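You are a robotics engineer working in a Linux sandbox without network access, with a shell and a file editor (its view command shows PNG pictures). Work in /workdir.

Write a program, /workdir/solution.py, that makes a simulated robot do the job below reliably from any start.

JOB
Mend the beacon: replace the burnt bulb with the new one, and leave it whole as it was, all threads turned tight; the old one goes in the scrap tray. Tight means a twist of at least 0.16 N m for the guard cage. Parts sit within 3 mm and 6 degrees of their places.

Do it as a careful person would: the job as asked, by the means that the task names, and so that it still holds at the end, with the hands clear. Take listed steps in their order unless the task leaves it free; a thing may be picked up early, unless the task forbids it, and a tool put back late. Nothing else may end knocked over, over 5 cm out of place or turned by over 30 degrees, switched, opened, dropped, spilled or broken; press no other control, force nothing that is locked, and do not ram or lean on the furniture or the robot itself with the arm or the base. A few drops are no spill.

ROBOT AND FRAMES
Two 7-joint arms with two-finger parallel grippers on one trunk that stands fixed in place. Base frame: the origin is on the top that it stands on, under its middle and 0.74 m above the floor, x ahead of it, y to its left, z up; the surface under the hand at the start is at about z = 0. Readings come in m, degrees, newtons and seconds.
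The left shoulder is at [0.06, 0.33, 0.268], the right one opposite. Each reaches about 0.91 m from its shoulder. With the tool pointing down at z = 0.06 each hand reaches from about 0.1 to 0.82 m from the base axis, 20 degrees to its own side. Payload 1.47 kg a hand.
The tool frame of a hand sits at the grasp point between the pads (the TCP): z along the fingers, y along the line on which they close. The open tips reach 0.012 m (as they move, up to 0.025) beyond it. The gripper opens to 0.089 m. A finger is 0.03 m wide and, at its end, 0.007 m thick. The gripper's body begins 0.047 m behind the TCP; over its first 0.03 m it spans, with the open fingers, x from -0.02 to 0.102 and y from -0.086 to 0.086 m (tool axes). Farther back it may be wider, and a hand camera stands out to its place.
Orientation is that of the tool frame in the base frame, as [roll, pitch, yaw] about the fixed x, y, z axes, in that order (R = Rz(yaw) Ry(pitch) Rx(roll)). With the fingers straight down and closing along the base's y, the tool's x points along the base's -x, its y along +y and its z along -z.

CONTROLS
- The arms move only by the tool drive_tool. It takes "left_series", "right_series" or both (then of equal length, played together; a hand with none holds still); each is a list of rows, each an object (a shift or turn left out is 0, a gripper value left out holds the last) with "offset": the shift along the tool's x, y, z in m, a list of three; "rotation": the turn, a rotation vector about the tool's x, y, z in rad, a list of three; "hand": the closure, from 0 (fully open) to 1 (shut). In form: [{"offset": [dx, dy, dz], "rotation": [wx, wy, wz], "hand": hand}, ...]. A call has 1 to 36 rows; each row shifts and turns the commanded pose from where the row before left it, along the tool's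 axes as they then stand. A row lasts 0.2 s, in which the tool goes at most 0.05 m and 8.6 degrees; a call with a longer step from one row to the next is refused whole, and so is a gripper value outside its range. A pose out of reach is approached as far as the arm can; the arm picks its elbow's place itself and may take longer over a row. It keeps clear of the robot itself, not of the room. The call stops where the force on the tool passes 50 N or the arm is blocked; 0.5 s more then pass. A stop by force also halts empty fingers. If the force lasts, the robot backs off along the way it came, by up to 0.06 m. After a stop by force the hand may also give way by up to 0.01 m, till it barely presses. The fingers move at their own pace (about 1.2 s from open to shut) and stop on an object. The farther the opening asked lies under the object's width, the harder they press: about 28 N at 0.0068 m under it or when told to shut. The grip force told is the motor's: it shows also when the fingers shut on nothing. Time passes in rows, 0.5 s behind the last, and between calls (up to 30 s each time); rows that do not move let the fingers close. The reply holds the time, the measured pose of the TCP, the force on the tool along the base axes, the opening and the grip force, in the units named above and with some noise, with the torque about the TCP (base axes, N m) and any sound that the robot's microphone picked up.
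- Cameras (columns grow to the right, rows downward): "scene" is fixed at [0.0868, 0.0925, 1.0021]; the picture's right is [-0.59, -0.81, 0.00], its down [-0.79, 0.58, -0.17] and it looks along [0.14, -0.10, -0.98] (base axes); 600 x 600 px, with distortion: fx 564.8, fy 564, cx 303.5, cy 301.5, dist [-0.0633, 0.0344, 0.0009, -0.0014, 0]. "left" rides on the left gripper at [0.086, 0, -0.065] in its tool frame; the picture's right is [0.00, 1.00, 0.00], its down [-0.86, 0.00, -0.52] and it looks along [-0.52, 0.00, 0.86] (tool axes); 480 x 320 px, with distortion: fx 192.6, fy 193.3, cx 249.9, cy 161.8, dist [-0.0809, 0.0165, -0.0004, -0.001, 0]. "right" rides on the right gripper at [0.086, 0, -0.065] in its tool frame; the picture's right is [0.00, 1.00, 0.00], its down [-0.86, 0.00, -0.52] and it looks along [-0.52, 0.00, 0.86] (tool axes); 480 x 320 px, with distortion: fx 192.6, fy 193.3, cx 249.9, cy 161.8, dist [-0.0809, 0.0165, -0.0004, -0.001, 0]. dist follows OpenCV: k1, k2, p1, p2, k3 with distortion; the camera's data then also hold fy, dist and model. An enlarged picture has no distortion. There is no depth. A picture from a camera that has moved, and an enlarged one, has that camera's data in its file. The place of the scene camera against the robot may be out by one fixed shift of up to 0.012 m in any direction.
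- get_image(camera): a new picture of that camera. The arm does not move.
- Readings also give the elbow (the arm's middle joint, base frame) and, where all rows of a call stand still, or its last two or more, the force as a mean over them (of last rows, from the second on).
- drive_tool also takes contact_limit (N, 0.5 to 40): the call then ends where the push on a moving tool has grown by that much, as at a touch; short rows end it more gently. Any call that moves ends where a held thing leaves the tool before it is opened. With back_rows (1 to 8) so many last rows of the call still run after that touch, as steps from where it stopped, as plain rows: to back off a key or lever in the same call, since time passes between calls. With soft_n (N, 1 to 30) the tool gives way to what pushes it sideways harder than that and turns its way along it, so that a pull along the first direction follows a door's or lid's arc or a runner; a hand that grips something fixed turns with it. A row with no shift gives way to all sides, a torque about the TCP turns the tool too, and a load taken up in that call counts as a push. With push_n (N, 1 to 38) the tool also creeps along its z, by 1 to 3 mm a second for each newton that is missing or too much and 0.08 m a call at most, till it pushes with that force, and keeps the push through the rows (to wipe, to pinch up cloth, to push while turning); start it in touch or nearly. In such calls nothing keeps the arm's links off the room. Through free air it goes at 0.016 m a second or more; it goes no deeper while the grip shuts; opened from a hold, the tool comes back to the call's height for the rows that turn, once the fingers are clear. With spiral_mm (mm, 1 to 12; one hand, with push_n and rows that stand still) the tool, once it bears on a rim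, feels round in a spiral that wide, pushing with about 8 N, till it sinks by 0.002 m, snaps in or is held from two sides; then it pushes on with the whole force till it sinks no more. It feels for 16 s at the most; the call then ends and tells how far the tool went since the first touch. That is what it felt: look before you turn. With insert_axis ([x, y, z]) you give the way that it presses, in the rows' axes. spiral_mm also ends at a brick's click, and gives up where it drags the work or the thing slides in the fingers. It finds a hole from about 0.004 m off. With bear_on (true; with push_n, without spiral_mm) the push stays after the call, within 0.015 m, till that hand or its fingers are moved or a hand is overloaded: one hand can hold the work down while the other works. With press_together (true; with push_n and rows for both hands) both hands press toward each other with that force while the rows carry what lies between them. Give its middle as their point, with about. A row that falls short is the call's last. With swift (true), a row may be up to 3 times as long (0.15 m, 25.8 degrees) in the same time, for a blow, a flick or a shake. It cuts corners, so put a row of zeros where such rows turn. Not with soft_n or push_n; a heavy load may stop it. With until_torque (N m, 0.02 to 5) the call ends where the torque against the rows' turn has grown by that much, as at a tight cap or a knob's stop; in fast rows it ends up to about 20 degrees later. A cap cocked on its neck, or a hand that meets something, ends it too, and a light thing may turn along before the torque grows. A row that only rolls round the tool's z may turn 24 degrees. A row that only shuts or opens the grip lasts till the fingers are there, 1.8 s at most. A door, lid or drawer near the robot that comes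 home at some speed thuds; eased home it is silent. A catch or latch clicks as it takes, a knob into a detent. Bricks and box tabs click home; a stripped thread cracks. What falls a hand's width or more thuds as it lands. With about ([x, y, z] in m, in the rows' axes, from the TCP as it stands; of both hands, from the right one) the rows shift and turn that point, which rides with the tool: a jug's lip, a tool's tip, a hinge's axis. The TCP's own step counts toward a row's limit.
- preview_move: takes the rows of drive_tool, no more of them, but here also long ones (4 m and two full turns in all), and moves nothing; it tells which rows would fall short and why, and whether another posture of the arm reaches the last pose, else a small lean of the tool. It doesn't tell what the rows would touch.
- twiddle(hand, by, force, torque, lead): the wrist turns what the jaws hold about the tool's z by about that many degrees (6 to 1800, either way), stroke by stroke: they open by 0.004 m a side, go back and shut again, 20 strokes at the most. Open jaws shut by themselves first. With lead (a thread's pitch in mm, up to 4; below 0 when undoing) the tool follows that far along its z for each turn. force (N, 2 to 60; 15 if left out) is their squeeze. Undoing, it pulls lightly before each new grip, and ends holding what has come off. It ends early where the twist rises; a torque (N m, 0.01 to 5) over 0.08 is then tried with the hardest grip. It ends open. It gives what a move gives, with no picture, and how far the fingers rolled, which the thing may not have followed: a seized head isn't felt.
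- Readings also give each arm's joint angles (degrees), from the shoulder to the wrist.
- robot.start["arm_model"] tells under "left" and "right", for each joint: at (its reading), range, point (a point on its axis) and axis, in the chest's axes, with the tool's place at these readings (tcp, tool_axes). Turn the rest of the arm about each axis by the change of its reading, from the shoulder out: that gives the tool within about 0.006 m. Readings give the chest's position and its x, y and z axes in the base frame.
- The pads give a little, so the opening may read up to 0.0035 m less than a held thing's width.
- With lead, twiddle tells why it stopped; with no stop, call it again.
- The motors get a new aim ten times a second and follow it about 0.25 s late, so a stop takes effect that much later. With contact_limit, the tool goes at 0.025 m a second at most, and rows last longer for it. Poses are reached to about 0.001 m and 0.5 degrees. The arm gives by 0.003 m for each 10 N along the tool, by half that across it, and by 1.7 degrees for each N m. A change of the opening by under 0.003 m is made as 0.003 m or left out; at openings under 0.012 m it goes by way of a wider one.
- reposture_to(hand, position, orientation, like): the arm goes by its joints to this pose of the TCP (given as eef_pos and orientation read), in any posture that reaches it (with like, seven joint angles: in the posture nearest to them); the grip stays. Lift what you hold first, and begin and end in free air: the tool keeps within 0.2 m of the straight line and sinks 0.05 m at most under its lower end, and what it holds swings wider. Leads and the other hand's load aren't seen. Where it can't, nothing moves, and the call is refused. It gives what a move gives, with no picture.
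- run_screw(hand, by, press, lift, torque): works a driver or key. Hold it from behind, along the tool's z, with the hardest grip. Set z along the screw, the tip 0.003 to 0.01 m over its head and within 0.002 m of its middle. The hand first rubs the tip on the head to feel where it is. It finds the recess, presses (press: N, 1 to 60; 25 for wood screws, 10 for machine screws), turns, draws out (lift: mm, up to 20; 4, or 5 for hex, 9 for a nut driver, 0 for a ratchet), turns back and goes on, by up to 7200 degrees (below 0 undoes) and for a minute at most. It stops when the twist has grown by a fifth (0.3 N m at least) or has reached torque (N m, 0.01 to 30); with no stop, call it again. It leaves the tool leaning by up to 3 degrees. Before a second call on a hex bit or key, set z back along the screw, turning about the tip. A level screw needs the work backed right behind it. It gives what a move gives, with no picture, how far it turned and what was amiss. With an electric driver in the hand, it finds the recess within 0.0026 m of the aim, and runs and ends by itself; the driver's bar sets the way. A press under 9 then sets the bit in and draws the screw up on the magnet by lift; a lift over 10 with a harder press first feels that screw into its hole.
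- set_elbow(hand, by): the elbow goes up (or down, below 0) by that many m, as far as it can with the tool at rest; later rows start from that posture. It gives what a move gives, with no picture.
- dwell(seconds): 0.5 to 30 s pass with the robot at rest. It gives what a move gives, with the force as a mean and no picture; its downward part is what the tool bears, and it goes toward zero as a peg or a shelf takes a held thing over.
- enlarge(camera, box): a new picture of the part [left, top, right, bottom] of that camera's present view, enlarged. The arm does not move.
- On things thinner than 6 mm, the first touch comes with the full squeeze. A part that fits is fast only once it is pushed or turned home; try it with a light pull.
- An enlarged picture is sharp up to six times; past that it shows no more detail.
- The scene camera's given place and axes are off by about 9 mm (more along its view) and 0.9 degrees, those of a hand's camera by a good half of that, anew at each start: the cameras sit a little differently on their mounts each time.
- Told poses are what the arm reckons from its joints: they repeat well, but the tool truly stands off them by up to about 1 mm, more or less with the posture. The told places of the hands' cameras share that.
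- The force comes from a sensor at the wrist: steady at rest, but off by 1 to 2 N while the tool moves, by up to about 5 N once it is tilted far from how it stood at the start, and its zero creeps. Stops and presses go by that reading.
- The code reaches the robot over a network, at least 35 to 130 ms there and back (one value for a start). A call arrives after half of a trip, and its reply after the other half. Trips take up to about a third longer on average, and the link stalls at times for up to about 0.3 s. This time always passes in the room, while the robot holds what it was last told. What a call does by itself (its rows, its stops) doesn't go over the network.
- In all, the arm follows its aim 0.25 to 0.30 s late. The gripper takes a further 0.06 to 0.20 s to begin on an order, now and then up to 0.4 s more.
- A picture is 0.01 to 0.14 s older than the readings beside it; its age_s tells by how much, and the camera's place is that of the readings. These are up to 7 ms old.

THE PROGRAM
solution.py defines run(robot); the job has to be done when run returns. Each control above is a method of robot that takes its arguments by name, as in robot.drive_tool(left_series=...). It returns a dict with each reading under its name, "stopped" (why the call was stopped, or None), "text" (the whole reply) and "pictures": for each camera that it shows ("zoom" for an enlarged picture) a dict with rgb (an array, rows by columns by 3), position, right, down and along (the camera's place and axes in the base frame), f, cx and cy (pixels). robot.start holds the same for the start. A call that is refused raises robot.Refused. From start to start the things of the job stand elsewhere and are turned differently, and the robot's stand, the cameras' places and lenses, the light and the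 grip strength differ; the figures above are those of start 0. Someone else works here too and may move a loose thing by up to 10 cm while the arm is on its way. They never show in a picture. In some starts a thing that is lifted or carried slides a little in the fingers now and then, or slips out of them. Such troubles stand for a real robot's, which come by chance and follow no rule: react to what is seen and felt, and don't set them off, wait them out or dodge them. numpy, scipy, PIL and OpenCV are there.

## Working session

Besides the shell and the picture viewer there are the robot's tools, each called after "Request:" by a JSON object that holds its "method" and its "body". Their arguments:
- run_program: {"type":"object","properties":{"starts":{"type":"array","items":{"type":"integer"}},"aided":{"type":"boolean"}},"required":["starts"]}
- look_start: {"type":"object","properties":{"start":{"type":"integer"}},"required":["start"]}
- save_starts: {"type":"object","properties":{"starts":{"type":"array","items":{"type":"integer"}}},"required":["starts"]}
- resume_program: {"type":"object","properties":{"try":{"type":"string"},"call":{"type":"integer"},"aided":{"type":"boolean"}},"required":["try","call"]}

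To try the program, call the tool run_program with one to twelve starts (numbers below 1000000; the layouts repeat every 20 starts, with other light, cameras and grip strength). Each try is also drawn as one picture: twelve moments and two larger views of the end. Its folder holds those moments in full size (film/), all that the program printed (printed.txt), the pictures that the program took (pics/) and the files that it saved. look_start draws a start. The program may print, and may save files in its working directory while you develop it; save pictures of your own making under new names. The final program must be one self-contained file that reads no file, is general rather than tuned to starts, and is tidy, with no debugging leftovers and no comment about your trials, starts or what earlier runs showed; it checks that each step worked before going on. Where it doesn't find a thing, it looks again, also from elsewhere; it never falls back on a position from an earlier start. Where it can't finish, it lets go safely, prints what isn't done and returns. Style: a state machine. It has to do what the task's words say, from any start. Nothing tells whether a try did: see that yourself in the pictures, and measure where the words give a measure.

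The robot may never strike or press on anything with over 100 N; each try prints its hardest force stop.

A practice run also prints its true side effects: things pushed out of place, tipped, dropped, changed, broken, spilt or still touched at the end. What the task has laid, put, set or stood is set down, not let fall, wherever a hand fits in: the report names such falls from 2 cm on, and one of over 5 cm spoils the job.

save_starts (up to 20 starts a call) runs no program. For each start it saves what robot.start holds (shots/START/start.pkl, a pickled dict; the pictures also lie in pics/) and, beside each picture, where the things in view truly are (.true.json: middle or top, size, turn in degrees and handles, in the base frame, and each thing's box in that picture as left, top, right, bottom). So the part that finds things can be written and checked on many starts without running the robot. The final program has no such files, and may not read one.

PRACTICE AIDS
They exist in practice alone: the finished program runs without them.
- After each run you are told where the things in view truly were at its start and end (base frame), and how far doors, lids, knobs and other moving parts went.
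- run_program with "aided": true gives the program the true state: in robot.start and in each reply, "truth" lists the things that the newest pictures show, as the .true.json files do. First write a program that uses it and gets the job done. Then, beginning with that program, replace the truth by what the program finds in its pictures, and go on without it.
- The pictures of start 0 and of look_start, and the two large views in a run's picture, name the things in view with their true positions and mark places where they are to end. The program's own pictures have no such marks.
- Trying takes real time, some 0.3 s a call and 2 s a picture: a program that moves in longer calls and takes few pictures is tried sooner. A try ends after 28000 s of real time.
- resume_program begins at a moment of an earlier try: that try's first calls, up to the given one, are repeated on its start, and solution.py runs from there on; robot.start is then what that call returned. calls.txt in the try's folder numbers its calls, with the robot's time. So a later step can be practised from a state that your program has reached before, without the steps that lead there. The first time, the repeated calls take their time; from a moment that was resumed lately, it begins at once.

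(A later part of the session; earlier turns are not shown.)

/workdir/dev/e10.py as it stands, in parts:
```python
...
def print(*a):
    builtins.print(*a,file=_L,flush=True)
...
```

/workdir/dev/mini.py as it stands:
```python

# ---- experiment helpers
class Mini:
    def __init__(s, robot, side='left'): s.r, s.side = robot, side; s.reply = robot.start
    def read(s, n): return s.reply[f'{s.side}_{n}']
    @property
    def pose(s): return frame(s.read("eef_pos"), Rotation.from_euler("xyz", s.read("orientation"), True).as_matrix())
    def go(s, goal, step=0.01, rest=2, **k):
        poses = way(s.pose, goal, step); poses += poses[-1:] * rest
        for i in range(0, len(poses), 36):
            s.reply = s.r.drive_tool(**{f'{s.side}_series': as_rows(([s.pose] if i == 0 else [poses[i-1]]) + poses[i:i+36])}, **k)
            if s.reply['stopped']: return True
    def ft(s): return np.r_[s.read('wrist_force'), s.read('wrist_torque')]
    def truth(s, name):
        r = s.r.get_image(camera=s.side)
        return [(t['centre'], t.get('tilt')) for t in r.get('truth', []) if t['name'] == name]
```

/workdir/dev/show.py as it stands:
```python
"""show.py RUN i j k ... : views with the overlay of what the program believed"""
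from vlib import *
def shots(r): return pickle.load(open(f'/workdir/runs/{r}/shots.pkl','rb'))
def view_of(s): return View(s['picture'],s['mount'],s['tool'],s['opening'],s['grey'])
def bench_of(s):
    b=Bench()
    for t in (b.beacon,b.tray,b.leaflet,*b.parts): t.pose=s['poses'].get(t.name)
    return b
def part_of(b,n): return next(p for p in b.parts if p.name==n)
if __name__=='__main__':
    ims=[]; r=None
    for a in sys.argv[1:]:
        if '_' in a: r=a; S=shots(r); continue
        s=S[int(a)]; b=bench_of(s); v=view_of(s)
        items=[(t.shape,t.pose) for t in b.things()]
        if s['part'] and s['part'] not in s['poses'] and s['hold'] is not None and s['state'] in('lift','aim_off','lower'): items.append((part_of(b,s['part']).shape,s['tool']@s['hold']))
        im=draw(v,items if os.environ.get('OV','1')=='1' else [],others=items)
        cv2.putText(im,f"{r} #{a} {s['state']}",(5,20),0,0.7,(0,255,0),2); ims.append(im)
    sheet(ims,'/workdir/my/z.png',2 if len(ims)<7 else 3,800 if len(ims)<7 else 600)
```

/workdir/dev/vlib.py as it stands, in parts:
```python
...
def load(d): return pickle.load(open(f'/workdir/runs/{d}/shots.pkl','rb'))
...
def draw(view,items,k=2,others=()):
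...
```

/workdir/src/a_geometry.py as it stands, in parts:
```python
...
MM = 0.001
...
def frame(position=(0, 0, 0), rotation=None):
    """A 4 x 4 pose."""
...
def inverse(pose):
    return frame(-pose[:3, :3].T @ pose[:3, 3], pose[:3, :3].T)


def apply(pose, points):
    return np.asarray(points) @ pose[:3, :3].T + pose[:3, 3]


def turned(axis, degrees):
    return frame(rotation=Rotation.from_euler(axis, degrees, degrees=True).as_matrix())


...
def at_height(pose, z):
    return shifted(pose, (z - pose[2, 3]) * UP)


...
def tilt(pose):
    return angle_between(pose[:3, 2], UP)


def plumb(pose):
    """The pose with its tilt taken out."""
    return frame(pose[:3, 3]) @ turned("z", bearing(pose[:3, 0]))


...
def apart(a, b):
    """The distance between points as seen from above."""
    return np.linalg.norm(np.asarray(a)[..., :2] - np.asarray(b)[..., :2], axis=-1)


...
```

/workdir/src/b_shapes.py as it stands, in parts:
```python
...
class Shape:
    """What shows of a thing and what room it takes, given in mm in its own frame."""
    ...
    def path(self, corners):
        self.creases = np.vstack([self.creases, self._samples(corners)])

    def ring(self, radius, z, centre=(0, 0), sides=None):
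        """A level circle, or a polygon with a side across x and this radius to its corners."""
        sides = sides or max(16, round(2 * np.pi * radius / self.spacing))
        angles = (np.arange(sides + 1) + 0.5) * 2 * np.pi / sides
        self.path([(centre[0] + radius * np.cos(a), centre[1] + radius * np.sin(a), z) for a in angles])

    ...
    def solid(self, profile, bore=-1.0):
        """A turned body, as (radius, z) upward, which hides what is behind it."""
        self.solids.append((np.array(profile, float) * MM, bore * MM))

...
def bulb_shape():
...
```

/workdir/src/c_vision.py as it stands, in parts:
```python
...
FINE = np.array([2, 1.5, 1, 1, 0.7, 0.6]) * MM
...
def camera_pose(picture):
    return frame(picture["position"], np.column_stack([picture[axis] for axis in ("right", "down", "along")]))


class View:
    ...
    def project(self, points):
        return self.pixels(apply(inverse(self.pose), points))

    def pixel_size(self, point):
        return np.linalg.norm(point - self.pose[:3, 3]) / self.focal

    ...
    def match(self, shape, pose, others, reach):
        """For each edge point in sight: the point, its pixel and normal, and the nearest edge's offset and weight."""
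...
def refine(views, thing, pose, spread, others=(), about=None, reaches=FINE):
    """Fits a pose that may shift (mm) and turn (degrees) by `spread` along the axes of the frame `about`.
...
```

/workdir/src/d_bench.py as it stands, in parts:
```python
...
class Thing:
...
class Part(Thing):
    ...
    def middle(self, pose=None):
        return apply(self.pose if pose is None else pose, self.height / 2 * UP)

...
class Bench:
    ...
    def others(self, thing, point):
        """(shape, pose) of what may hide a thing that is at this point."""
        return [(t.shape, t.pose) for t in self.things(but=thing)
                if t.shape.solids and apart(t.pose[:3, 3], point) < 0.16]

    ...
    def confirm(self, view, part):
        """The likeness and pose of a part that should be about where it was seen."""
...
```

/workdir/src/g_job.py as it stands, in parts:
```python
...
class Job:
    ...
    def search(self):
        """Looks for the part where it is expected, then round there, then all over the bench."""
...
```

```bash
cd /workdir; head -7 runs/021_start14/printed.txt | cut -c1-200
cat > /tmp/x.py <<'E'
np.set_printoptions(precision=2,suppress=True,linewidth=200)
def run(robot):
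    a = Mini(robot); R = a.pose[:3,:3]; c = np.array([0.2915, 0.0992, 0.127]); print(a.pose, list(robot.start))
    for off in [(0,0),(2,0),(0,3),(-2,-1),(0,-2.5),(-3,1),(2,2),(1.5,0),(0,0)]:
        a.go(frame(np.r_[c[:2]+np.array([0,0]),a.pose[2,3]], R))
        g = frame(c + np.r_[off,0]*MM, R); a.go(g); a.go(g, rest=4); t0=a.reply['t']; p0=a.pose[:3,3]*1000
        a.reply = robot.drive_tool(left_series=[{}]*3, push_n=4, spiral_mm=4)
        print(off, p0, a.pose[:3,3]*1000, round(a.reply['t']-t0,1), a.ft(), str(a.reply['stopped'])[30:80], [l[-30:] for l in a.reply['text'].split('\n') if 'went since' in l], a.truth('beacon dome'))
        a.go(at_height(a.pose, c[2]))
    print({k:v for k,v in a.reply.items() if k not in ('truth','pictures')})
E
(cat src/a_geometry.py src/c_vision.py src/e_arm.py dev/mini.py /tmp/x.py) > solution.py
```

```text
(0, 0) [290.5  99.1 109.9] IN 109.9 [0.  0.  0.2] [ 0.    0.    0.2  -0.01 -0.01  0.01]
(0, -0.7) [290.7  98.5 114.7] hit 115.0 [-0.1  0.4  0.2] [0.   1.4  2.7  0.1  0.01 0.  ]
(-0.7, 0) [290.3  99.9 109.9] IN 109.9 [ 0.1 -0.1  0.3] [ 0.1  -0.1   0.3  -0.02 -0.02  0.  ]
(0, 0.7) [291.1  99.3 113.6] hit 114.0 [-0.4  0.   0.1] [-0.2   0.2   0.4  -0.02  0.    0.  ]
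(0.7, 0) [291.5  98.9 114.7] hit 114.9 [-0.7  0.5  0.8] [-1.2   1.    3.2   0.03  0.05  0.  ]
(-0.7, -0.7) [290.3  99.  111.2] IN 111.2 [-0.1  0.   0.1] [-0.1   0.    0.1  -0.01  0.    0.  ]
(0, -1.4) [290.7  97.9 115.4] hit 115.4 [-0.2  0.4  0.2] [-0.1   0.3   0.    0.05 -0.03  0.01]
```

Request:
{"method": "resume_program", "body": {"try": "020_start14", "call": 310, "aided": true}}

```text
start 14: the program ran to its end; ended at 644 s after 54 calls; force stops 0; side effects: bn dome is still touched; picture: runs/022_start14/film.png
truly, at the start (base frame, m): bulb middle [0.171, 0.014, 0.029], turned -13.0 degrees; beacon dome middle [0.29, 0.1, 0.095], turned -90.0 degrees; guard cage middle [0.29, 0.1, 0.106], turned -90.0 degrees; scrap tray top [0.3, -0.13, 0.004], turned -90.0 degrees; scrap tray middle [0.3, -0.13, 0.015], turned -90.0 degrees; leaflet middle [0.537, 0.235, 0.133], turned -110.0 degrees
truly, at the end (base frame, m): beacon dome middle [0.289, 0.099, 0.112], turned -87.0 degrees; guard cage middle [0.339, 0.3, 0.048], turned -41.0 degrees; burnt bulb middle [0.301, -0.131, 0.033], turned -90.0 degrees; scrap tray top [0.3, -0.13, 0.004], turned -90.0 degrees; scrap tray middle [0.3, -0.13, 0.015], turned -90.0 degrees; leaflet middle [0.537, 0.235, 0.133], turned -110.0 degrees; box of spare seals middle [0.695, -0.535, 0.03], turned -86.0 degrees
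0036, 0.0003]'] [([0.287, 0.103, 0.107], 1)]
(2, 2) [293.6 101.2 126.8] [292.   99.3 109.8] 5.6 [ 0.7   1.   -0.5  -0.12  0.09  0.  ] it sank and bears again, or is held from two sides ['h: [-0.0023, -0.0011, -0.0121]'] [([0.29, 0.1, 0.095], 0)]
(1.5, 0) [293.   99.6 126.4] [292.  100.1 109.7] 4.6 [-0.2   0.9  -0.6  -0.13  0.01 -0.01] it sank and bears again, or is held from two sides ['ch: [-0.0012, 0.0008, -0.0119]'] [([0.291, 0.1, 0.095], 0)]
(0, 0) [291.3  99.4 126.9] [290.8  99.  110.4] 7.9 [ 0.1   1.    0.3  -0.09  0.12 -0.03] it sank and bears again, or is held from two sides ['ch: [-0.0009, -0.0001, 0.0006]'] [([0.289, 0.099, 0.096], 2)]
{'stopped': None, 'text': "t: 644.3\nleft_eef_pos: [0.2906, 0.0991, 0.1267]\nleft_orientation: [179.7, -0.3, 20.1]\nleft_wrist_force: [0.2, 0.8, -1.9]\nleft_mean force: [0.09, 0.68, -1.73]\nleft_wrist_torque: [-0.12, 0.03, -0.02]\nleft_gripper_width: 0.0508\nleft_grip_force: 22.6\nleft_joint angles: [5.1, -24.9, 41.0, 153.8, 22.0, 47.2, 48.2]\nleft_elbow: [-0.03, 0.3028, 0.5499]\nright_eef_pos: [0.4203, -0.5799, 0.3588]\nright_orientation: [180.0, 0.0, 180.0]\nright_wrist_force: [0.2, 0.5, 0.1]\nright_mean force: [0.15, 0.42, 0.07]\nright_wrist_torque: [-0.08, 0.04, 0.02]\nright_gripper_width: 0.0887\nright_grip_force: 0.0\nright_joint angles: [69.4, -53.4, -62.2, 99.5, -47.5, 105.7, -175.6]\nright_elbow: [0.0261, -0.5528, 0.4621]\nleft joints allow a turn about the tool's z of: [240.0, -160.0]\nchest position: [0.0001, -0.0001, 0.268]\nchest axes: [[1.0, 0.0, 0.0], [0.0, 1.0, 0.0], [0.0, 0.0, 1.0]]", 't': 644.3, 'left_eef_pos': [0.2906, 0.0991, 0.1267], 'left_orientation': [179.7, -0.3, 20.1], 'left_wrist_force': [0.2, 0.8, -1.9], 'left_mean force': [0.09, 0.68, -1.73], 'left_wrist_torque': [-0.12, 0.03, -0.02], 'left_gripper_width':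 0.0508, 'left_grip_force': 22.6, 'left_joint angles': [5.1, -24.9, 41.0, 153.8, 22.0, 47.2, 48.2], 'left_elbow': [-0.03, 0.3028, 0.5499], 'right_eef_pos': [0.4203, -0.5799, 0.3588], 'right_orientation': [180.0, 0.0, 180.0], 'right_wrist_force': [0.2, 0.5, 0.1], 'right_mean force': [0.15, 0.42, 0.07], 'right_wrist_torque': [-0.08, 0.04, 0.02], 'right_gripper_width': 0.0887, 'right_grip_force': 0.0, 'right_joint angles': [69.4, -53.4, -62.2, 99.5, -47.5, 105.7, -175.6], 'right_elbow': [0.0261, -0.5528, 0.4621], "left joints allow a turn about the tool's z of": [240.0, -160.0], 'chest position': [0.0001, -0.0001, 0.268], 'chest axes': [[1.0, 0.0, 0.0], [0.0, 1.0, 0.0], [0.0, 0.0, 1.0]]}
```

```bash
cd /workdir; cat runs/022_start14/printed.txt | cut -c1-1500
```

```text
[[ 0.94  0.34 -0.    0.29]
 [ 0.34 -0.94 -0.    0.1 ]
 [-0.    0.   -1.    0.2 ]
 [ 0.    0.    0.    1.  ]] ['stopped', 'text', 't', 'left_eef_pos', 'left_orientation', 'left_wrist_force', 'left_mean force', 'left_wrist_torque', 'left_gripper_width', 'left_grip_force', 'left_joint angles', 'left_elbow', 'right_eef_pos', 'right_orientation', 'right_wrist_force', 'right_mean force', 'right_wrist_torque', 'right_gripper_width', 'right_grip_force', 'right_joint angles', 'right_elbow', "left joints allow a turn about the tool's z of", 'chest position', 'chest axes', 'truth', 'pictures', 'arm_model']
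(0, 0) [291.5  99.1 127. ] [291.7  99.5 110.8] 11.4 [ 0.5   1.8  -0.3  -0.14  0.   -0.01] it sank and bears again, or is held from two sides ['ch: [-0.0005, 0.0004, -0.0002]'] [([0.29, 0.099, 0.095], 0)]
(2, 0) [293.7  98.6 127. ] [292.5  99.6 111. ] 4.2 [ 0.    0.9  -0.2  -0.11 -0.02 -0.01] it sank and bears again, or is held from two sides ['ouch: [-0.0015, 0.001, -0.012]'] [([0.29, 0.1, 0.095], 0)]
(0, 3) [291.5 102.4 126.9] [291.8  99.7 110.8] 4.6 [ 0.    0.8  -0.4  -0.06  0.03  0.  ] it sank and bears again, or is held from two sides ['ch: [0.0001, -0.0018, -0.0119]'] [([0.29, 0.1, 0.095], 0)]
(-2, -1) [289.6  97.9 127. ] [292.4 100.  110.3] 16.8 [ 0.1   0.8  -0.2  -0.1   0.06 -0.01] it sank and bears again, or is held from two sides ['uch: [0.0028, 0.0027, -0.0123]'] [([0.29, 0.1, 0.095], 0)]
(0, -2.5) [291.3  96.6 127. ] [291.3 100.  110.1] 11.0 [ 0.2   1.1  -0.9  -0.13  0.   -0.02] it sank and bears again, or is held from two sides ['ch: [-0.0004, 0.0039, -0.0122]'] [([0.29, 0.1, 0.095], 0)]
(-3, 1) [288.6 100.3 126.8] [288.4 103.2 122.3] 9.2 [ 1.4  -1.8  -1.   -0.16 -0.03 -0.01] it sank and bears again, or is held from two sides ['uch: [-0.0012, 0.0036, 0.0003]'] [([0.287, 0.103, 0.107], 1)]
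(2, 2) [293.6 101.2 126.8] [292.   99.3 109.8] 5.6 [ 0.7   1.   -0.5  -0.12  0.09  0.  ] it sank and bears again, or is held from two sides ['h: [-0.0023, -0.0011, -0.0121]'] [([0.29, 0.1, 0.095], 0)]
(1.5, 0) [293.   99.6 126.4] [292.  100.1 109.7] 4.6 [-0.2   0.9  -0.6  -0.13  0.01 -0.01] it sank and bears again, or is held from two sides ['ch: [-0.0012, 0.0008, -0.0119]'] [([0.291, 0.1, 0.095], 0)]
(0, 0) [291.3  99.4 126.9] [290.8  99.  110.4] 7.9 [ 0.1   1.    0.3  -0.09  0.12 -0.03] it sank and bears again, or is held from two sides ['ch: [-0.0009, -0.0001, 0.0006]'] [([0.289, 0.099, 0.096], 2)]
{'stopped': None, 'text': "t: 644.3\nleft_eef_pos: [0.2906, 0.0991, 0.1267]\nleft_orientation: [179.7, -0.3, 20.1]\nleft_wrist_force: [0.2, 0.8, -1.9]\nleft_mean force: [0.09, 0.68, -1.73]\nleft_wrist_torque: [-0.12, 0.03, -0.02]\nleft_gripper_width: 0.0508\nleft_grip_force: 22.6\nleft_joint angles: [5.1, -24.9, 41.0, 153.8, 22.0, 47.2, 48.2]\nleft_elbow: [-0.03, 0.3028, 0.5499]\nright_eef_pos: [0.4203, -0.5799, 0.3588]\nright_orientation: [180.0, 0.0, 180.0]\nright_wrist_force: [0.2, 0.5, 0.1]\nright_mean force: [0.15, 0.42, 0.07]\nright_wrist_torque: [-0.08, 0.04, 0.02]\nright_gripper_width: 0.0887\nright_grip_force: 0.0\nright_joint angles: [69.4, -53.4, -62.2, 99.5, -47.5, 105.7, -175.6]\nright_elbow: [0.0261, -0.5528, 0.4621]\nleft joints allow a turn about the tool's z of: [240.0, -160.0]\nchest position: [0.0001, -0.0001, 0.268]\nchest axes: [[1.0, 0.0, 0.0], [0.0, 1.0, 0.0], [0.0, 0.0, 1.0]]", 't': 644.3, 'left_eef_pos': [0.2906, 0.0991, 0.1267], 'left_orientation': [179.7, -0.3, 20.1], 'left_wrist_force': [0.2, 0.8, -1.9], 'left_mean force': [0.09, 0.68, -1.73], 'left_wrist_torque': [-0.12, 0.03, -0.02], 'left_gripper_width': 0.0508, 'left_grip_force': 22.6, 'left_joint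 angles': [5.1, -24.9, 41.0, 153.8, 22.0, 47.2, 48.2], 'left_elbow': [-0.03, 0.3028, 0.5499], 'right_eef_pos': [0.4203, -0.5799, 0.3588], 'right_orientation': [180.0, 0.0, 180.0], 'right_wrist_force': [0.2, 0.5, 0.1], 'right_mean force': [0.15, 0.42, 0.07], 'right_wrist_torque': [-0.08, 0.04, 0.02], 'r
```

```bash
cd /workdir/dev; cat > /tmp/t.py <<'E'
import sys; sys.path.insert(0,'/workdir/dev')
from show import *
np.set_printoptions(precision=4,suppress=True)
S=shots('020_start14')
for i in (68,69,70,71): print(i,S[i]['state'],S[i]['tool'][:3],S[i]['hold'][:3],S[i]['truth'].get('beacon dome'),sep='\n')
st=pickle.load(open(sorted(glob.glob('/workdir/shots/*/start.pkl'))[0],'rb'))
for h in ('left','right'):
    m=st['arm_model'][h]; print(h,{k:np.array(v).round(3).tolist() for k,v in m.items()})
E
python3 /tmp/t.py; grep -n "^\[30[6-9]\|^\[31[0-3]" ../runs/020_start14/log.txt | cut -c1-200
```

```text
68
descend
[[ 0.9411 -0.3383 -0.002   0.4842]
 [-0.3383 -0.9411  0.0006 -0.1204]
 [-0.0021  0.0001 -1.0001  0.0532]]
[[-0.0012  0.9997 -0.0062 -0.0011]
 [ 1.0002  0.0009  0.0017 -0.0001]
 [ 0.0017 -0.0061 -1.0001  0.036 ]]
{'name': 'beacon dome', 'centre': [0.481, -0.119, 0.037], 'size': [0.051, 0.051, 0.074], 'yaw': -130.0, 'tilt': 0, 'foot_top_z': [0.0, 0.074]}
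69
lift
[[ 0.9412 -0.3382 -0.0019  0.4841]
 [-0.3381 -0.9411  0.0005 -0.1202]
 [-0.002   0.0002 -1.      0.083 ]]
[[-0.342   0.9397 -0.0017 -0.0005]
 [ 0.9397  0.342   0.0017 -0.0001]
 [ 0.0022 -0.001  -1.      0.053 ]]
{'name': 'beacon dome', 'centre': [0.481, -0.119, 0.067], 'size': [0.051, 0.051, 0.074], 'yaw': -130.0, 'tilt': 0, 'foot_top_z': [0.03, 0.104]}
70
aim_off
[[ 0.9397  0.342  -0.0008  0.2952]
 [ 0.3421 -0.9397 -0.0041  0.1004]
 [-0.0022  0.0035 -1.0001  0.1994]]
[[-0.3474  0.9384  0.0041 -0.0024]
 [ 0.9381  0.3462  0.0015 -0.0001]
 [-0.      0.0045 -1.0002  0.054 ]]
{'name': 'beacon dome', 'centre': [0.292, 0.1, 0.183], 'size': [0.051, 0.051, 0.074], 'yaw': -90.0, 'tilt': 0, 'foot_top_z': [0.146, 0.22]}
71
lower
[[ 0.9396  0.3424 -0.0009  0.2958]
 [ 0.3425 -0.9396 -0.0038  0.0999]
 [-0.0022  0.0033 -1.      0.1233]]
[[-0.3497  0.9378  0.0041 -0.0025]
 [ 0.9372  0.348   0.0015 -0.0002]
 [ 0.0003  0.0051 -1.0005  0.0539]]
{'name': 'beacon dome', 'centre': [0.293, 0.1, 0.107], 'size': [0.051, 0.051, 0.074], 'yaw': -90.0, 'tilt': 0, 'foot_top_z': [0.07, 0.144]}
224:[306  509.3]   in_hand #69 0.3s dome 0.79 hold (-2.4 -0.1 54.0) swing 0.2 | (482.0 -119.3 66.5) tilt 0.4 yaw -130 ERR (1.0 -0.3 -0.5) true tilt 0 yaw -130.0
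225:[306  509.3] CARRY dome SOCKET left elbow (271.1 225.0 450.1)
226:[308  516.1] AIM_OFF dome SOCKET left elbow (-68.1 303.9 535.1)
227:[309  516.1]   in_hand #70 0.4s dome 0.63 hold (-2.5 -0.2 53.9) swing 0.3 | (293.0 99.6 183.1) tilt 0.4 yaw -90 ERR (1.0 -0.4 0.1) true tilt 0 yaw -90.0
228:[309  516.1]   sight_beacon #70 0.0s (291.5 99.3 0.0) tilt 0.0 yaw -90
229:[309  516.1] LOWER dome SOCKET left elbow (-68.1 303.9 535.1)
230:[311  525.1]    l 36 {'contact_limit': 3} p=(294.4 99.6 123.0) F=[0.2, 1.2, -0.7] Tz=-0.01 w=0.0508 j7=46.4 e=0.55 stopped in row 33 (left hand): the force on the to 
231:[312  525.1]   in_hand #71 0.5s dome 0.64 hold (-2.3 -0.3 53.9) swing 0.2 | (293.6 99.3 106.9) tilt 0.3 yaw -91 ERR (0.6 -0.7 -0.1) true tilt 0 yaw -90.0Traceback (most recent call last):
  File "/tmp/t.py", line 8, in <module>
    m=st['arm_model'][h]; print(h,{k:np.array(v).round(3).tolist() for k,v in m.items()})
                                     ~~~~~~~~~~~~~~~~~^^^
numpy._core._exceptions._UFuncOutputCastingError: Cannot cast ufunc 'multiply' output from dtype('float64') to dtype('bool') with casting rule 'same_kind'
```

```bash
cd /workdir/dev; cat > /tmp/t.py <<'E'
import sys; sys.path.insert(0,'/workdir/dev')
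from show import *
np.set_printoptions(precision=4,suppress=True)
for f in sorted(glob.glob('/workdir/shots/*/start.pkl'),key=lambda f:int(f.split('/')[-2])):
    st=pickle.load(open(f,'rb')); out=[]
    for h in ('left','right'):
        T=frame(st[h+'_eef_pos'],Rotation.from_euler('xyz',st[h+'_orientation'],degrees=True).as_matrix())
        C=inverse(T)@camera_pose(st['pictures'][h]); out+= [C[:3,3]*1000, C[:3,2]]
    print(f.split('/')[-2],*out)
print({k:v for k,v in st['pictures']['left'].items() if k!='rgb'})
for h in ('left','right'): print(h,st['arm_model'][h])
S=shots('020_start14'); print({k:v for k,v in S[71]['picture'].items() if k!='rgb'})
E
python3 /tmp/t.py
```

```text
0 [ 86.3868   0.5    -64.9509] [-0.5157  0.0014  0.8567] [ 86.5882   0.4    -64.1512] [-0.5161  0.0003  0.8565]
1 [ 86.7995   0.2377 -65.2005] [-0.5153  0.0004  0.857 ] [ 86.4885  -0.0908 -63.8513] [-0.5159  0.0001  0.8566]
2 [ 86.099    0.6503 -64.8   ] [-0.5185 -0.0002  0.855 ] [ 86.6  -0.  -63.8] [-0.5182  0.0002  0.8552]
3 [ 86.6871   0.887  -64.753 ] [-0.5163 -0.0007  0.8564] [ 86.6     -0.0238 -64.1003] [-0.5168  0.0009  0.8561]
4 [ 85.9   0.  -64.8] [-0.5169  0.0001  0.856 ] [ 86.2   0.3 -63.9] [-0.5162 -0.0003  0.8565]
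5 [ 85.9865  -0.1503 -65.0502] [-0.5171 -0.0003  0.8559] [ 86.0124  -0.1123 -64.3499] [-0.5177  0.0004  0.8555]
6 [ 86.4988  -0.751  -65.2   ] [-0.5165 -0.0005  0.8563] [ 86.3114  -0.2775 -63.7508] [-0.5175 -0.0012  0.8557]
7 [ 86.3  -0.1 -64.7] [-0.5175  0.0005  0.8557] [ 86.4   0.1 -64.1] [-0.5178  0.0005  0.8555]
8 [ 85.9   0.4 -64.8] [-0.5197  0.0003  0.8544] [ 86.2   0.3 -63.7] [-0.5195  0.0008  0.8545]
9 [ 86.3745   0.4489 -65.0019] [-0.5171  0.0013  0.8559] [ 86.6   0.  -64.3] [-0.5179  0.0014  0.8554]
10 [ 86.8871   0.187  -64.7522] [-0.5184 -0.0019  0.8551] [ 86.5  -0.2 -64.2] [-0.518  -0.0026  0.8554]
11 [ 86.7004   0.1487 -64.7   ] [-0.5187 -0.0007  0.855 ] [ 86.8   0.1 -64.2] [-0.5187 -0.0003  0.855 ]
12 [ 87.1  -0.2 -64.9] [-0.5166 -0.0001  0.8562] [ 86.5  -0.1 -64.1] [-0.517  -0.0005  0.856 ]
13 [ 85.687    0.2638 -65.0493] [-0.5172  0.0006  0.8558] [ 86.2   0.1 -64.2] [-0.5183  0.0016  0.8553]
14 [ 85.6872  -0.0633 -64.7496] [-0.5169  0.0006  0.8561] [ 87.9   0.2 -62.8] [-0.5178  0.001   0.8555]
15 [ 86.6133  -0.3    -64.8489] [-0.517   0.0013  0.8559] [ 86.3  -0.4 -64. ] [-0.5163 -0.0006  0.8564]
16 [ 86.4   0.6 -65.4] [-0.5165 -0.0014  0.8563] [ 86.4005  -0.1135 -64.0999] [-0.5177 -0.0007  0.8555]
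17 [ 86.7  -0.1 -64.8] [-0.5177  0.0011  0.8555] [ 86.3     -0.3876 -64.4008] [-0.5178  0.0009  0.8555]
18 [ 86.813   -0.1    -64.6486] [-0.5178 -0.0002  0.8555] [ 86.3  -0.2 -64.6] [-0.517  -0.0003  0.8559]
19 [ 86.8   0.  -65. ] [-0.5167 -0.0013  0.8562] [ 86.5  -0.2 -64. ] [-0.5171 -0.0019  0.8559]
{'position': array([0.2514, 0.197 , 0.4345]), 'right': array([ 0.0009,  1.    , -0.001 ]), 'down': array([ 0.8562, -0.0004,  0.5167]), 'along': array([ 0.5167, -0.0013, -0.8562]), 'f': 192.6, 'cx': 249.9, 'cy': 161.8, 'fy': 193.3, 'dist': array([-0.0809,  0.0165, -0.0004, -0.001 ,  0.    ]), 'model': 'radial', 'age_s': 0.046}
left {'at': [57.32, -35.43, -21.31, 122.58, -12.18, 90.98, -140.55], 'range': [[-175.0, 175.0], [-116.0, 118.0], [-175.0, 175.0], [-3.0, 181.0], [-175.0, 175.0], [-95.0, 178.0], [-175.0, 175.0]], 'point': [[0.06, 0.33, 0.0], [0.06, 0.33, 0.0], [-0.0317, 0.473, 0.2388], [0.0059, 0.4497, 0.2671], [0.2796, 0.2454, 0.3484], [0.2796, 0.2454, 0.3484], [0.3382, 0.1971, 0.2514]], 'axis': [[0.0, 0.0, -1.0], [0.8417, 0.54, 0.0], [0.313, -0.4879, -0.8148], [0.6242, 0.7523, -0.2107], [-0.7718, 0.6357, -0.0162], [0.6358, 0.7719, 0.0002], [0.0005, -0.0006, 1.0]], 'slides': [False, False, False, False, False, False, False], 'tcp': [0.3382, 0.1972, 0.1016], 'tool_axes': [[-1.0, 0.0004, 0.0005], [0.0004, 1.0, 0.0006], [-0.0005, 0.0006, -1.0]]}
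right {'at': [27.25, -0.59, 5.07, 91.19, 0.05, 89.38, -147.65], 'range': [[-175.0, 175.0], [-116.0, 118.0], [-175.0, 175.0], [-3.0, 181.0], [-175.0, 175.0], [-95.0, 178.0], [-175.0, 175.0]], 'point': [[0.06, -0.33, 0.0], [0.06, -0.33, 0.0], [0.0573, -0.3314, 0.293], [0.1017, -0.3033, 0.2936], [0.3918, -0.1197, 0.3674], [0.3918, -0.1197, 0.3674], [0.456, -0.0791, 0.2705]], 'axis': [[0.0, 0.0, 1.0], [-0.4579, 0.889, 0.0], [-0.0091, -0.0047, 0.9999], [-0.5346, 0.8451, -0.0009], [0.8451, 0.5346, -0.0106], [-0.5346, 0.8451, -0.0001], [0.0002, 0.0001, -1.0]], 'slides': [False, False, False, False, False, False, False], 'tcp': [0.4561, -0.0791, 0.1207], 'tool_axes': [[-1.0, 0.0005, -0.0002], [0.0005, 1.0, 0.0001], [0.0002, 0.0001, -1.0]]}
{'position': array([0.3763, 0.1295, 0.1879]), 'right': array([ 0.3425, -0.9395,  0.0039]), 'down': array([-0.8039, -0.291 ,  0.5187]), 'along': array([-0.4862, -0.1807, -0.8549]), 'f': 285.0, 'cx': 242.1, 'cy': 83.3, 'age_s': 0.098}
```

```bash
cd /workdir/dev; cat > /tmp/t.py <<'E'
import sys,re; sys.path.insert(0,'/workdir/dev')
from show import *
np.set_printoptions(precision=2,suppress=True)
S=shots('020_start14'); L=open('/workdir/runs/020_start14/log.txt').read().split('\n')
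for a,b in zip(L,L[1:]):
    m=re.search(r'p=\(([^)]*)\)',a); k=re.search(r'in_hand #(\d+)',b)
    if m and k:
        T=S[int(k[1])]['tool']; d=T[:3,3]*1000-np.array(m[1].split(),float); print(k[1],d,d@T[:3,:3])
E
python3 /tmp/t.py | head -40; ls ../runs/020_start14 ../runs/020_start14/pics | head -20
```

```text
16 [0.71 0.57 0.2 ] [ 0.44  0.8  -0.2 ]
20 [0.83 0.51 0.35] [ 0.65  0.73 -0.35]
30 [0.57 0.63 0.07] [ 0.75  0.4  -0.07]
32 [0.85 0.57 0.36] [ 0.92  0.45 -0.36]
33 [1.14 0.44 0.48] [ 0.95  0.77 -0.48]
34 [1.33 0.62 0.38] [ 1.2   0.85 -0.38]
35 [1.02 0.7  0.13] [ 1.11  0.54 -0.13]
36 [ 1.51  0.42 -0.07] [1.11 1.11 0.08]
37 [0.89 0.5  0.46] [ 0.88  0.52 -0.46]
38 [1.13 0.49 0.14] [ 0.99  0.74 -0.14]
39 [1.04 0.42 0.12] [ 0.88  0.7  -0.12]
40 [0.89 0.41 0.05] [ 0.8   0.57 -0.05]
41 [1.   0.72 0.37] [ 1.13  0.51 -0.37]
42 [0.92 0.55 0.38] [ 0.93  0.53 -0.37]
43 [0.85 0.41 0.11] [ 0.78  0.53 -0.11]
44 [0.86 0.82 0.39] [ 1.14  0.34 -0.39]
49 [1.18 0.62 0.16] [ 1.13  0.7  -0.16]
51 [1.21 0.13 0.09] [ 1.21 -0.11 -0.09]
52 [ 1.04 -0.08  0.15] [ 1.04  0.09 -0.15]
53 [ 1.46 -0.12 -0.07] [1.45 0.15 0.08]
54 [ 1.24 -0.12  0.34] [ 1.24  0.14 -0.34]
55 [1.49 0.12 0.33] [ 1.49 -0.1  -0.32]
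56 [1.5  0.27 0.1 ] [ 1.51 -0.25 -0.1 ]
57 [ 1.24 -0.24  0.25] [ 1.24  0.26 -0.25]
58 [ 1.23 -0.13  0.25] [ 1.23  0.15 -0.24]
59 [ 1.06 -0.14  0.04] [ 1.05  0.16 -0.04]
60 [1.39 0.06 0.09] [ 1.39 -0.04 -0.09]
64 [1.2  0.13 0.48] [ 1.2   0.09 -0.49]
69 [1.5  0.14 0.42] [ 1.37 -0.64 -0.42]
71 [1.36 0.25 0.34] [ 1.36  0.23 -0.34]
72 [1.07 0.06 0.  ] [ 1.02  0.31 -0.  ]
73 [1.27 0.18 0.24] [ 1.25  0.26 -0.25]
74 [1.01 0.15 0.09] [ 1.    0.2  -0.09]
75 [ 1.39  0.18 -0.2 ] [1.37 0.3  0.19]
76 [1.21 0.67 0.09] [ 1.36 -0.22 -0.09]
77 [1.35 0.04 0.14] [ 1.28  0.43 -0.14]
78 [1.23 0.35 0.27] [ 1.27  0.09 -0.27]
79 [1.25 0.38 0.22] [ 1.31  0.07 -0.22]
80 [1.32 0.01 0.29] [ 1.24  0.44 -0.29]
81 [1.46 0.17 0.22] [ 1.43  0.34 -0.22]
../runs/020_start14:
calls.txt
film
film.png
log.txt
pics
printed.txt
shots.pkl
solution.py

../runs/020_start14/pics:
000_left.json
000_left.png
000_right.json
000_right.png
000_scene.json
000_scene.png
006_zoom.json
006_zoom.png
010_zoom.json
```

```bash
cd /workdir/dev; cat > /tmp/t.py <<'E'
import sys,re; sys.path.insert(0,'/workdir/dev')
from show import *
S=shots('020_start14'); ims=[]
for i in (49,48):
    s=S[i]; b=bench_of(s); v=view_of(s); p=b.bulb
    pose=v.tool@s['hold'] if i==49 else p.pose
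    q,pose=refine([v],p.shaded,plumb(pose),(2,2,2,.01,.01,3),reaches=FINE); print(q)
    c=v.project(p.middle(pose)[None])[0]*5
    for items in ([],[(p.shape,pose)]):
        im=draw(v,items,k=5); x,y=int(c[0]),int(c[1]); ims.append(im[max(0,y-450):y+450,max(0,x-350):x+350])
ims=[cv2.resize(i,(700,900)) for i in ims]
cv2.imwrite('/workdir/my/z.png',np.hstack(ims)[...,::-1][::2,::2] if 0 else cv2.resize(np.hstack(ims)[...,::-1],None,fx=.7,fy=.7))
E
python3 /tmp/t.py
```

```text
0.5884244372990354
0.6713709677419355
```

View /workdir/my/z.png

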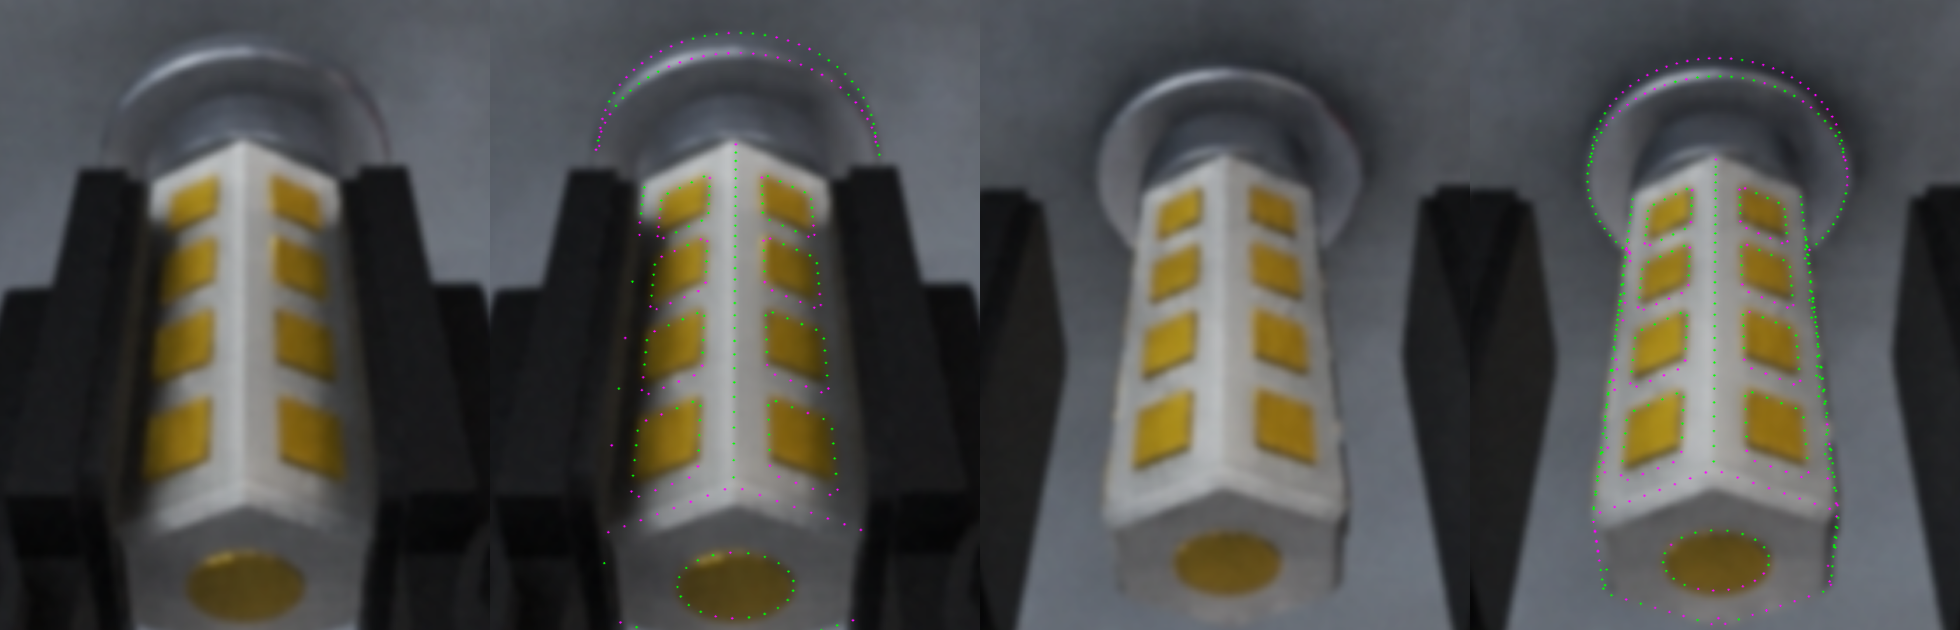

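```bash
cd /workdir/dev; cat > /tmp/t.py <<'E'
import sys,re; sys.path.insert(0,'/workdir/dev')
from show import *
def mk(P):
    shape = Shape(1.5)
    for radius, z in ((P['r1'], P['z1']), (P['r2'], P['z2']), (P['r3'], P['z3'])): shape.ring(radius, z)
    shape.ring(P['rt'], P['zt'], sides=6)
    shape.ring(P['rb'], P['zb'], sides=6)
    for angle in range(0, 360, 60):
        shape.path(apply(turned("z", angle + 30), [(P['re'], 0, P['zb']), (P['re'], 0, 56)]))
        for k in range(4):
            z=P['c0']+k*P['cp']
            chip = [(P['cr'], P['cw'] * a, z + P['ch'] * b) for a, b in ((-1, -1), (1, -1), (1, 1), (-1, 1), (-1, -1))]
            shape.path(apply(turned("z", angle), chip))
    shape.solid([(18.4, 0.3), (18.4, 4.3)]); shape.solid([(11.0, 3), (11.0, 57.3)])
    return shape
P=dict(r1=18.4,z1=0,r2=18.4,z2=4.6,r3=4.9,z3=58.3,rt=12,zt=58,rb=12.5,zb=14,re=12.5,c0=21.8,cp=10,cr=11.3,cw=3.2,ch=3.1)
D=[]
for r in ['018_start0','018_start1','018_start2','018_start3','020_start13','020_start14','020_start15','020_start16']:
    for s in shots(r):
        if s['part'] in('new bulb','burnt bulb') and s['state'] in('approach','descend','check') and s['part'] in s['poses']:
            b=bench_of(s); v=view_of(s); p=part_of(b,s['part']); t=s['truth'].get('bulb' if s['part']=='new bulb' else 'burnt bulb')
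            if not t or t['tilt'] or apart(t['centre'],p.pose[:3,3])>0.003: continue
            pose=at_height(plumb(p.pose),t['foot_top_z'][0]); q,pose=b.confirm(v,p); pose=at_height(plumb(pose),t['foot_top_z'][0])
            D.append([v,pose,b.others(p,pose[:3,3]),s['state']])
print(len(D))
def score(P):
    sh=mk(P); tot=0
    for v,pose,o,_ in D:
        ps=v.pixel_size(pose[:3,3]); *_,off,w=v.match(sh,pose,o,max(1.5,1.2*MM/ps))
        tot+=np.sum(w*np.exp(-(off*ps/(0.5*MM))**2))/max(len(w),40)
    return tot/len(D)
for it in range(3):
    th=Thing('b',mk(P),None)
    for d in D: d[1]=refine([d[0]],th,d[1],(1,1,.01,.01,.01,2),d[2])[1]
    cur=score(P)
    for k in P:
        for dlt in ((.6,-.6) if it==0 else (.25,-.25)):
            while True:
                Q=dict(P); Q[k]+=dlt; s=score(Q)
                if s>cur+1e-5: P,cur=Q,s
                else: break
    print(round(cur,4),{k:round(v,2) for k,v in P.items()},flush=True)
th=Thing('b',mk(P),None); old=Thing('b',bulb_shape(),None)
for st in('approach','descend','check'):
  for t in (old,th):
    R=[refine([v],t,pose,(3,3,2,3,3,5),o) for v,pose,o,s in D if s==st]
    print(st,np.mean([q for q,_ in R]).round(2),np.round([tilt(p) for _,p in R],1))
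E
python3 /tmp/t.py
```

```text
46
0.4594 {'r1': 17.2, 'z1': 0, 'r2': 18.4, 'z2': 4.6, 'r3': 4.9, 'z3': 58.9, 'rt': 12, 'zt': 58, 'rb': 12.5, 'zb': 14, 're': 12.5, 'c0': 21.8, 'cp': 10, 'cr': 11.3, 'cw': 3.2, 'ch': 3.1}
0.4745 {'r1': 17.2, 'z1': 0, 'r2': 18.4, 'z2': 4.85, 'r3': 4.9, 'z3': 58.65, 'rt': 12.25, 'zt': 57.75, 'rb': 12.5, 'zb': 14.25, 're': 12.5, 'c0': 21.8, 'cp': 10, 'cr': 11.3, 'cw': 3.2, 'ch': 3.35}
0.4811 {'r1': 17.2, 'z1': 0, 'r2': 18.4, 'z2': 4.85, 'r3': 4.9, 'z3': 58.65, 'rt': 12.5, 'zt': 57.5, 'rb': 12.5, 'zb': 14.25, 're': 12.5, 'c0': 21.8, 'cp': 10, 'cr': 11.3, 'cw': 3.2, 'ch': 3.35}
approach 0.74 [1.  0.4 0.8 0.7 0.9 0.5 1.  0.3 0.7 0.4 0.9 0.9 0.8 0.6 0.4 0.5 0.1]
approach 0.74 [0.7 0.2 0.6 0.4 0.6 0.3 0.6 0.3 0.4 0.4 0.5 0.1 0.2 0.3 0.3 0.3 0.4]
descend 0.7 [1.1 1.3 0.2 1.7 0.7 1.6 1.6 0.3 1.6]
descend 0.75 [0.4 0.5 1.  0.9 0.5 0.  0.3 0.2 1. ]
check 0.76 [0.2 0.3 0.5 0.2 0.2 0.3 0.4 0.3 0.3 0.  0.  0.3 0.6 0.2 0.2 0.3 0.1 0.1 0.4 0.2]
check 0.76 [0.2 0.  0.4 0.  0.3 0.1 0.4 0.1 0.2 0.2 0.1 0.2 0.3 0.1 0.1 0.1 0.1 0.1 0.2 0.1]
```

```bash
cd /workdir/dev; python3 - <<'E'
s=open('/tmp/t.py').read()
s=s.replace("shape.ring(P['rb']","shape.ring(P['ru'], P['zu'], sides=6); shape.ring(P['rb']")
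s=s.replace("P=dict(r1=18.4,z1=0,r2=18.4,z2=4.6,r3=4.9,z3=58.3,rt=12,zt=58,rb=12.5,zb=14,re=12.5,c0=21.8,cp=10,cr=11.3,cw=3.2,ch=3.1)",
"P=dict(r1=18.7,z1=1.5,r2=18.,z2=4.6,r3=4.9,z3=58.6,rt=12.5,zt=56.5,ru=11.2,zu=58,rb=12.5,zb=14.2,re=12.5,c0=21.9,cp=10,cr=11.3,cw=3.2,ch=3.3)").replace("(.6,-.6) if it==0 else (.25,-.25)","(.3,-.3) if it==0 else (.15,-.15)")
s+='''
ims=[]
for v,pose,o,s in [d for d in D if d[3]=='descend'][-4:]:
    pose=refine([v],th,pose,(1,1,.01,.01,.01,2),o)[1]; c=v.project(apply(pose,[(0,0,.029)]))[0]*5
    im=draw(v,[(th.shape,pose)],k=5); x,y=int(c[0]),int(c[1]); ims.append(cv2.resize(im[max(0,y-400):y+500,max(0,x-280):x+280],(560,900)))
cv2.imwrite('/workdir/my/z.png',cv2.resize(np.hstack(ims)[...,::-1],None,fx=.85,fy=.85))
'''
open('/tmp/t.py','w').write(s)
E
python3 /tmp/t.py
```

```text
46
0.4682 {'r1': 18.1, 'z1': 2.4, 'r2': 18.3, 'z2': 4.9, 'r3': 4.9, 'z3': 58.6, 'rt': 12.8, 'zt': 57.1, 'ru': 12.4, 'zu': 57.4, 'rb': 12.8, 'zb': 14.5, 're': 12.5, 'c0': 21.6, 'cp': 10, 'cr': 11.3, 'cw': 3.2, 'ch': 3.3}
0.4882 {'r1': 18.1, 'z1': 2.55, 'r2': 18.45, 'z2': 4.75, 'r3': 4.9, 'z3': 58.6, 'rt': 12.65, 'zt': 57.25, 'ru': 12.55, 'zu': 57.25, 'rb': 12.8, 'zb': 14.5, 're': 12.5, 'c0': 21.6, 'cp': 10, 'cr': 11.3, 'cw': 3.05, 'ch': 3.3}
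0.4895 {'r1': 18.1, 'z1': 2.55, 'r2': 18.45, 'z2': 4.75, 'r3': 4.9, 'z3': 58.6, 'rt': 12.5, 'zt': 57.25, 'ru': 12.55, 'zu': 57.25, 'rb': 12.8, 'zb': 14.5, 're': 12.5, 'c0': 21.6, 'cp': 10, 'cr': 11.3, 'cw': 3.05, 'ch': 3.3}
approach 0.74 [1.  0.4 0.8 0.7 0.9 0.5 1.  0.3 0.7 0.4 0.9 0.9 0.8 0.6 0.4 0.5 0.1]
approach 0.77 [0.9 0.2 0.8 0.5 0.8 0.2 0.7 0.2 0.7 0.4 0.7 0.2 0.2 0.3 0.2 0.4 0.3]
descend 0.7 [1.1 1.3 1.7 1.7 0.8 1.6 1.6 0.4 1.6]
descend 0.73 [0.1 0.  0.3 0.6 0.5 0.2 0.1 0.4 0.6]
check 0.76 [0.2 0.3 0.5 0.2 0.2 0.3 0.4 0.3 0.3 0.  0.  0.3 0.6 0.2 0.2 0.3 0.1 0.1 0.4 0.2]
check 0.79 [0.4 0.2 0.6 0.2 0.3 0.2 0.4 0.2 0.4 0.  0.1 0.3 0.3 0.1 0.1 0.2 0.1 0.1 0.3 0.2]
```

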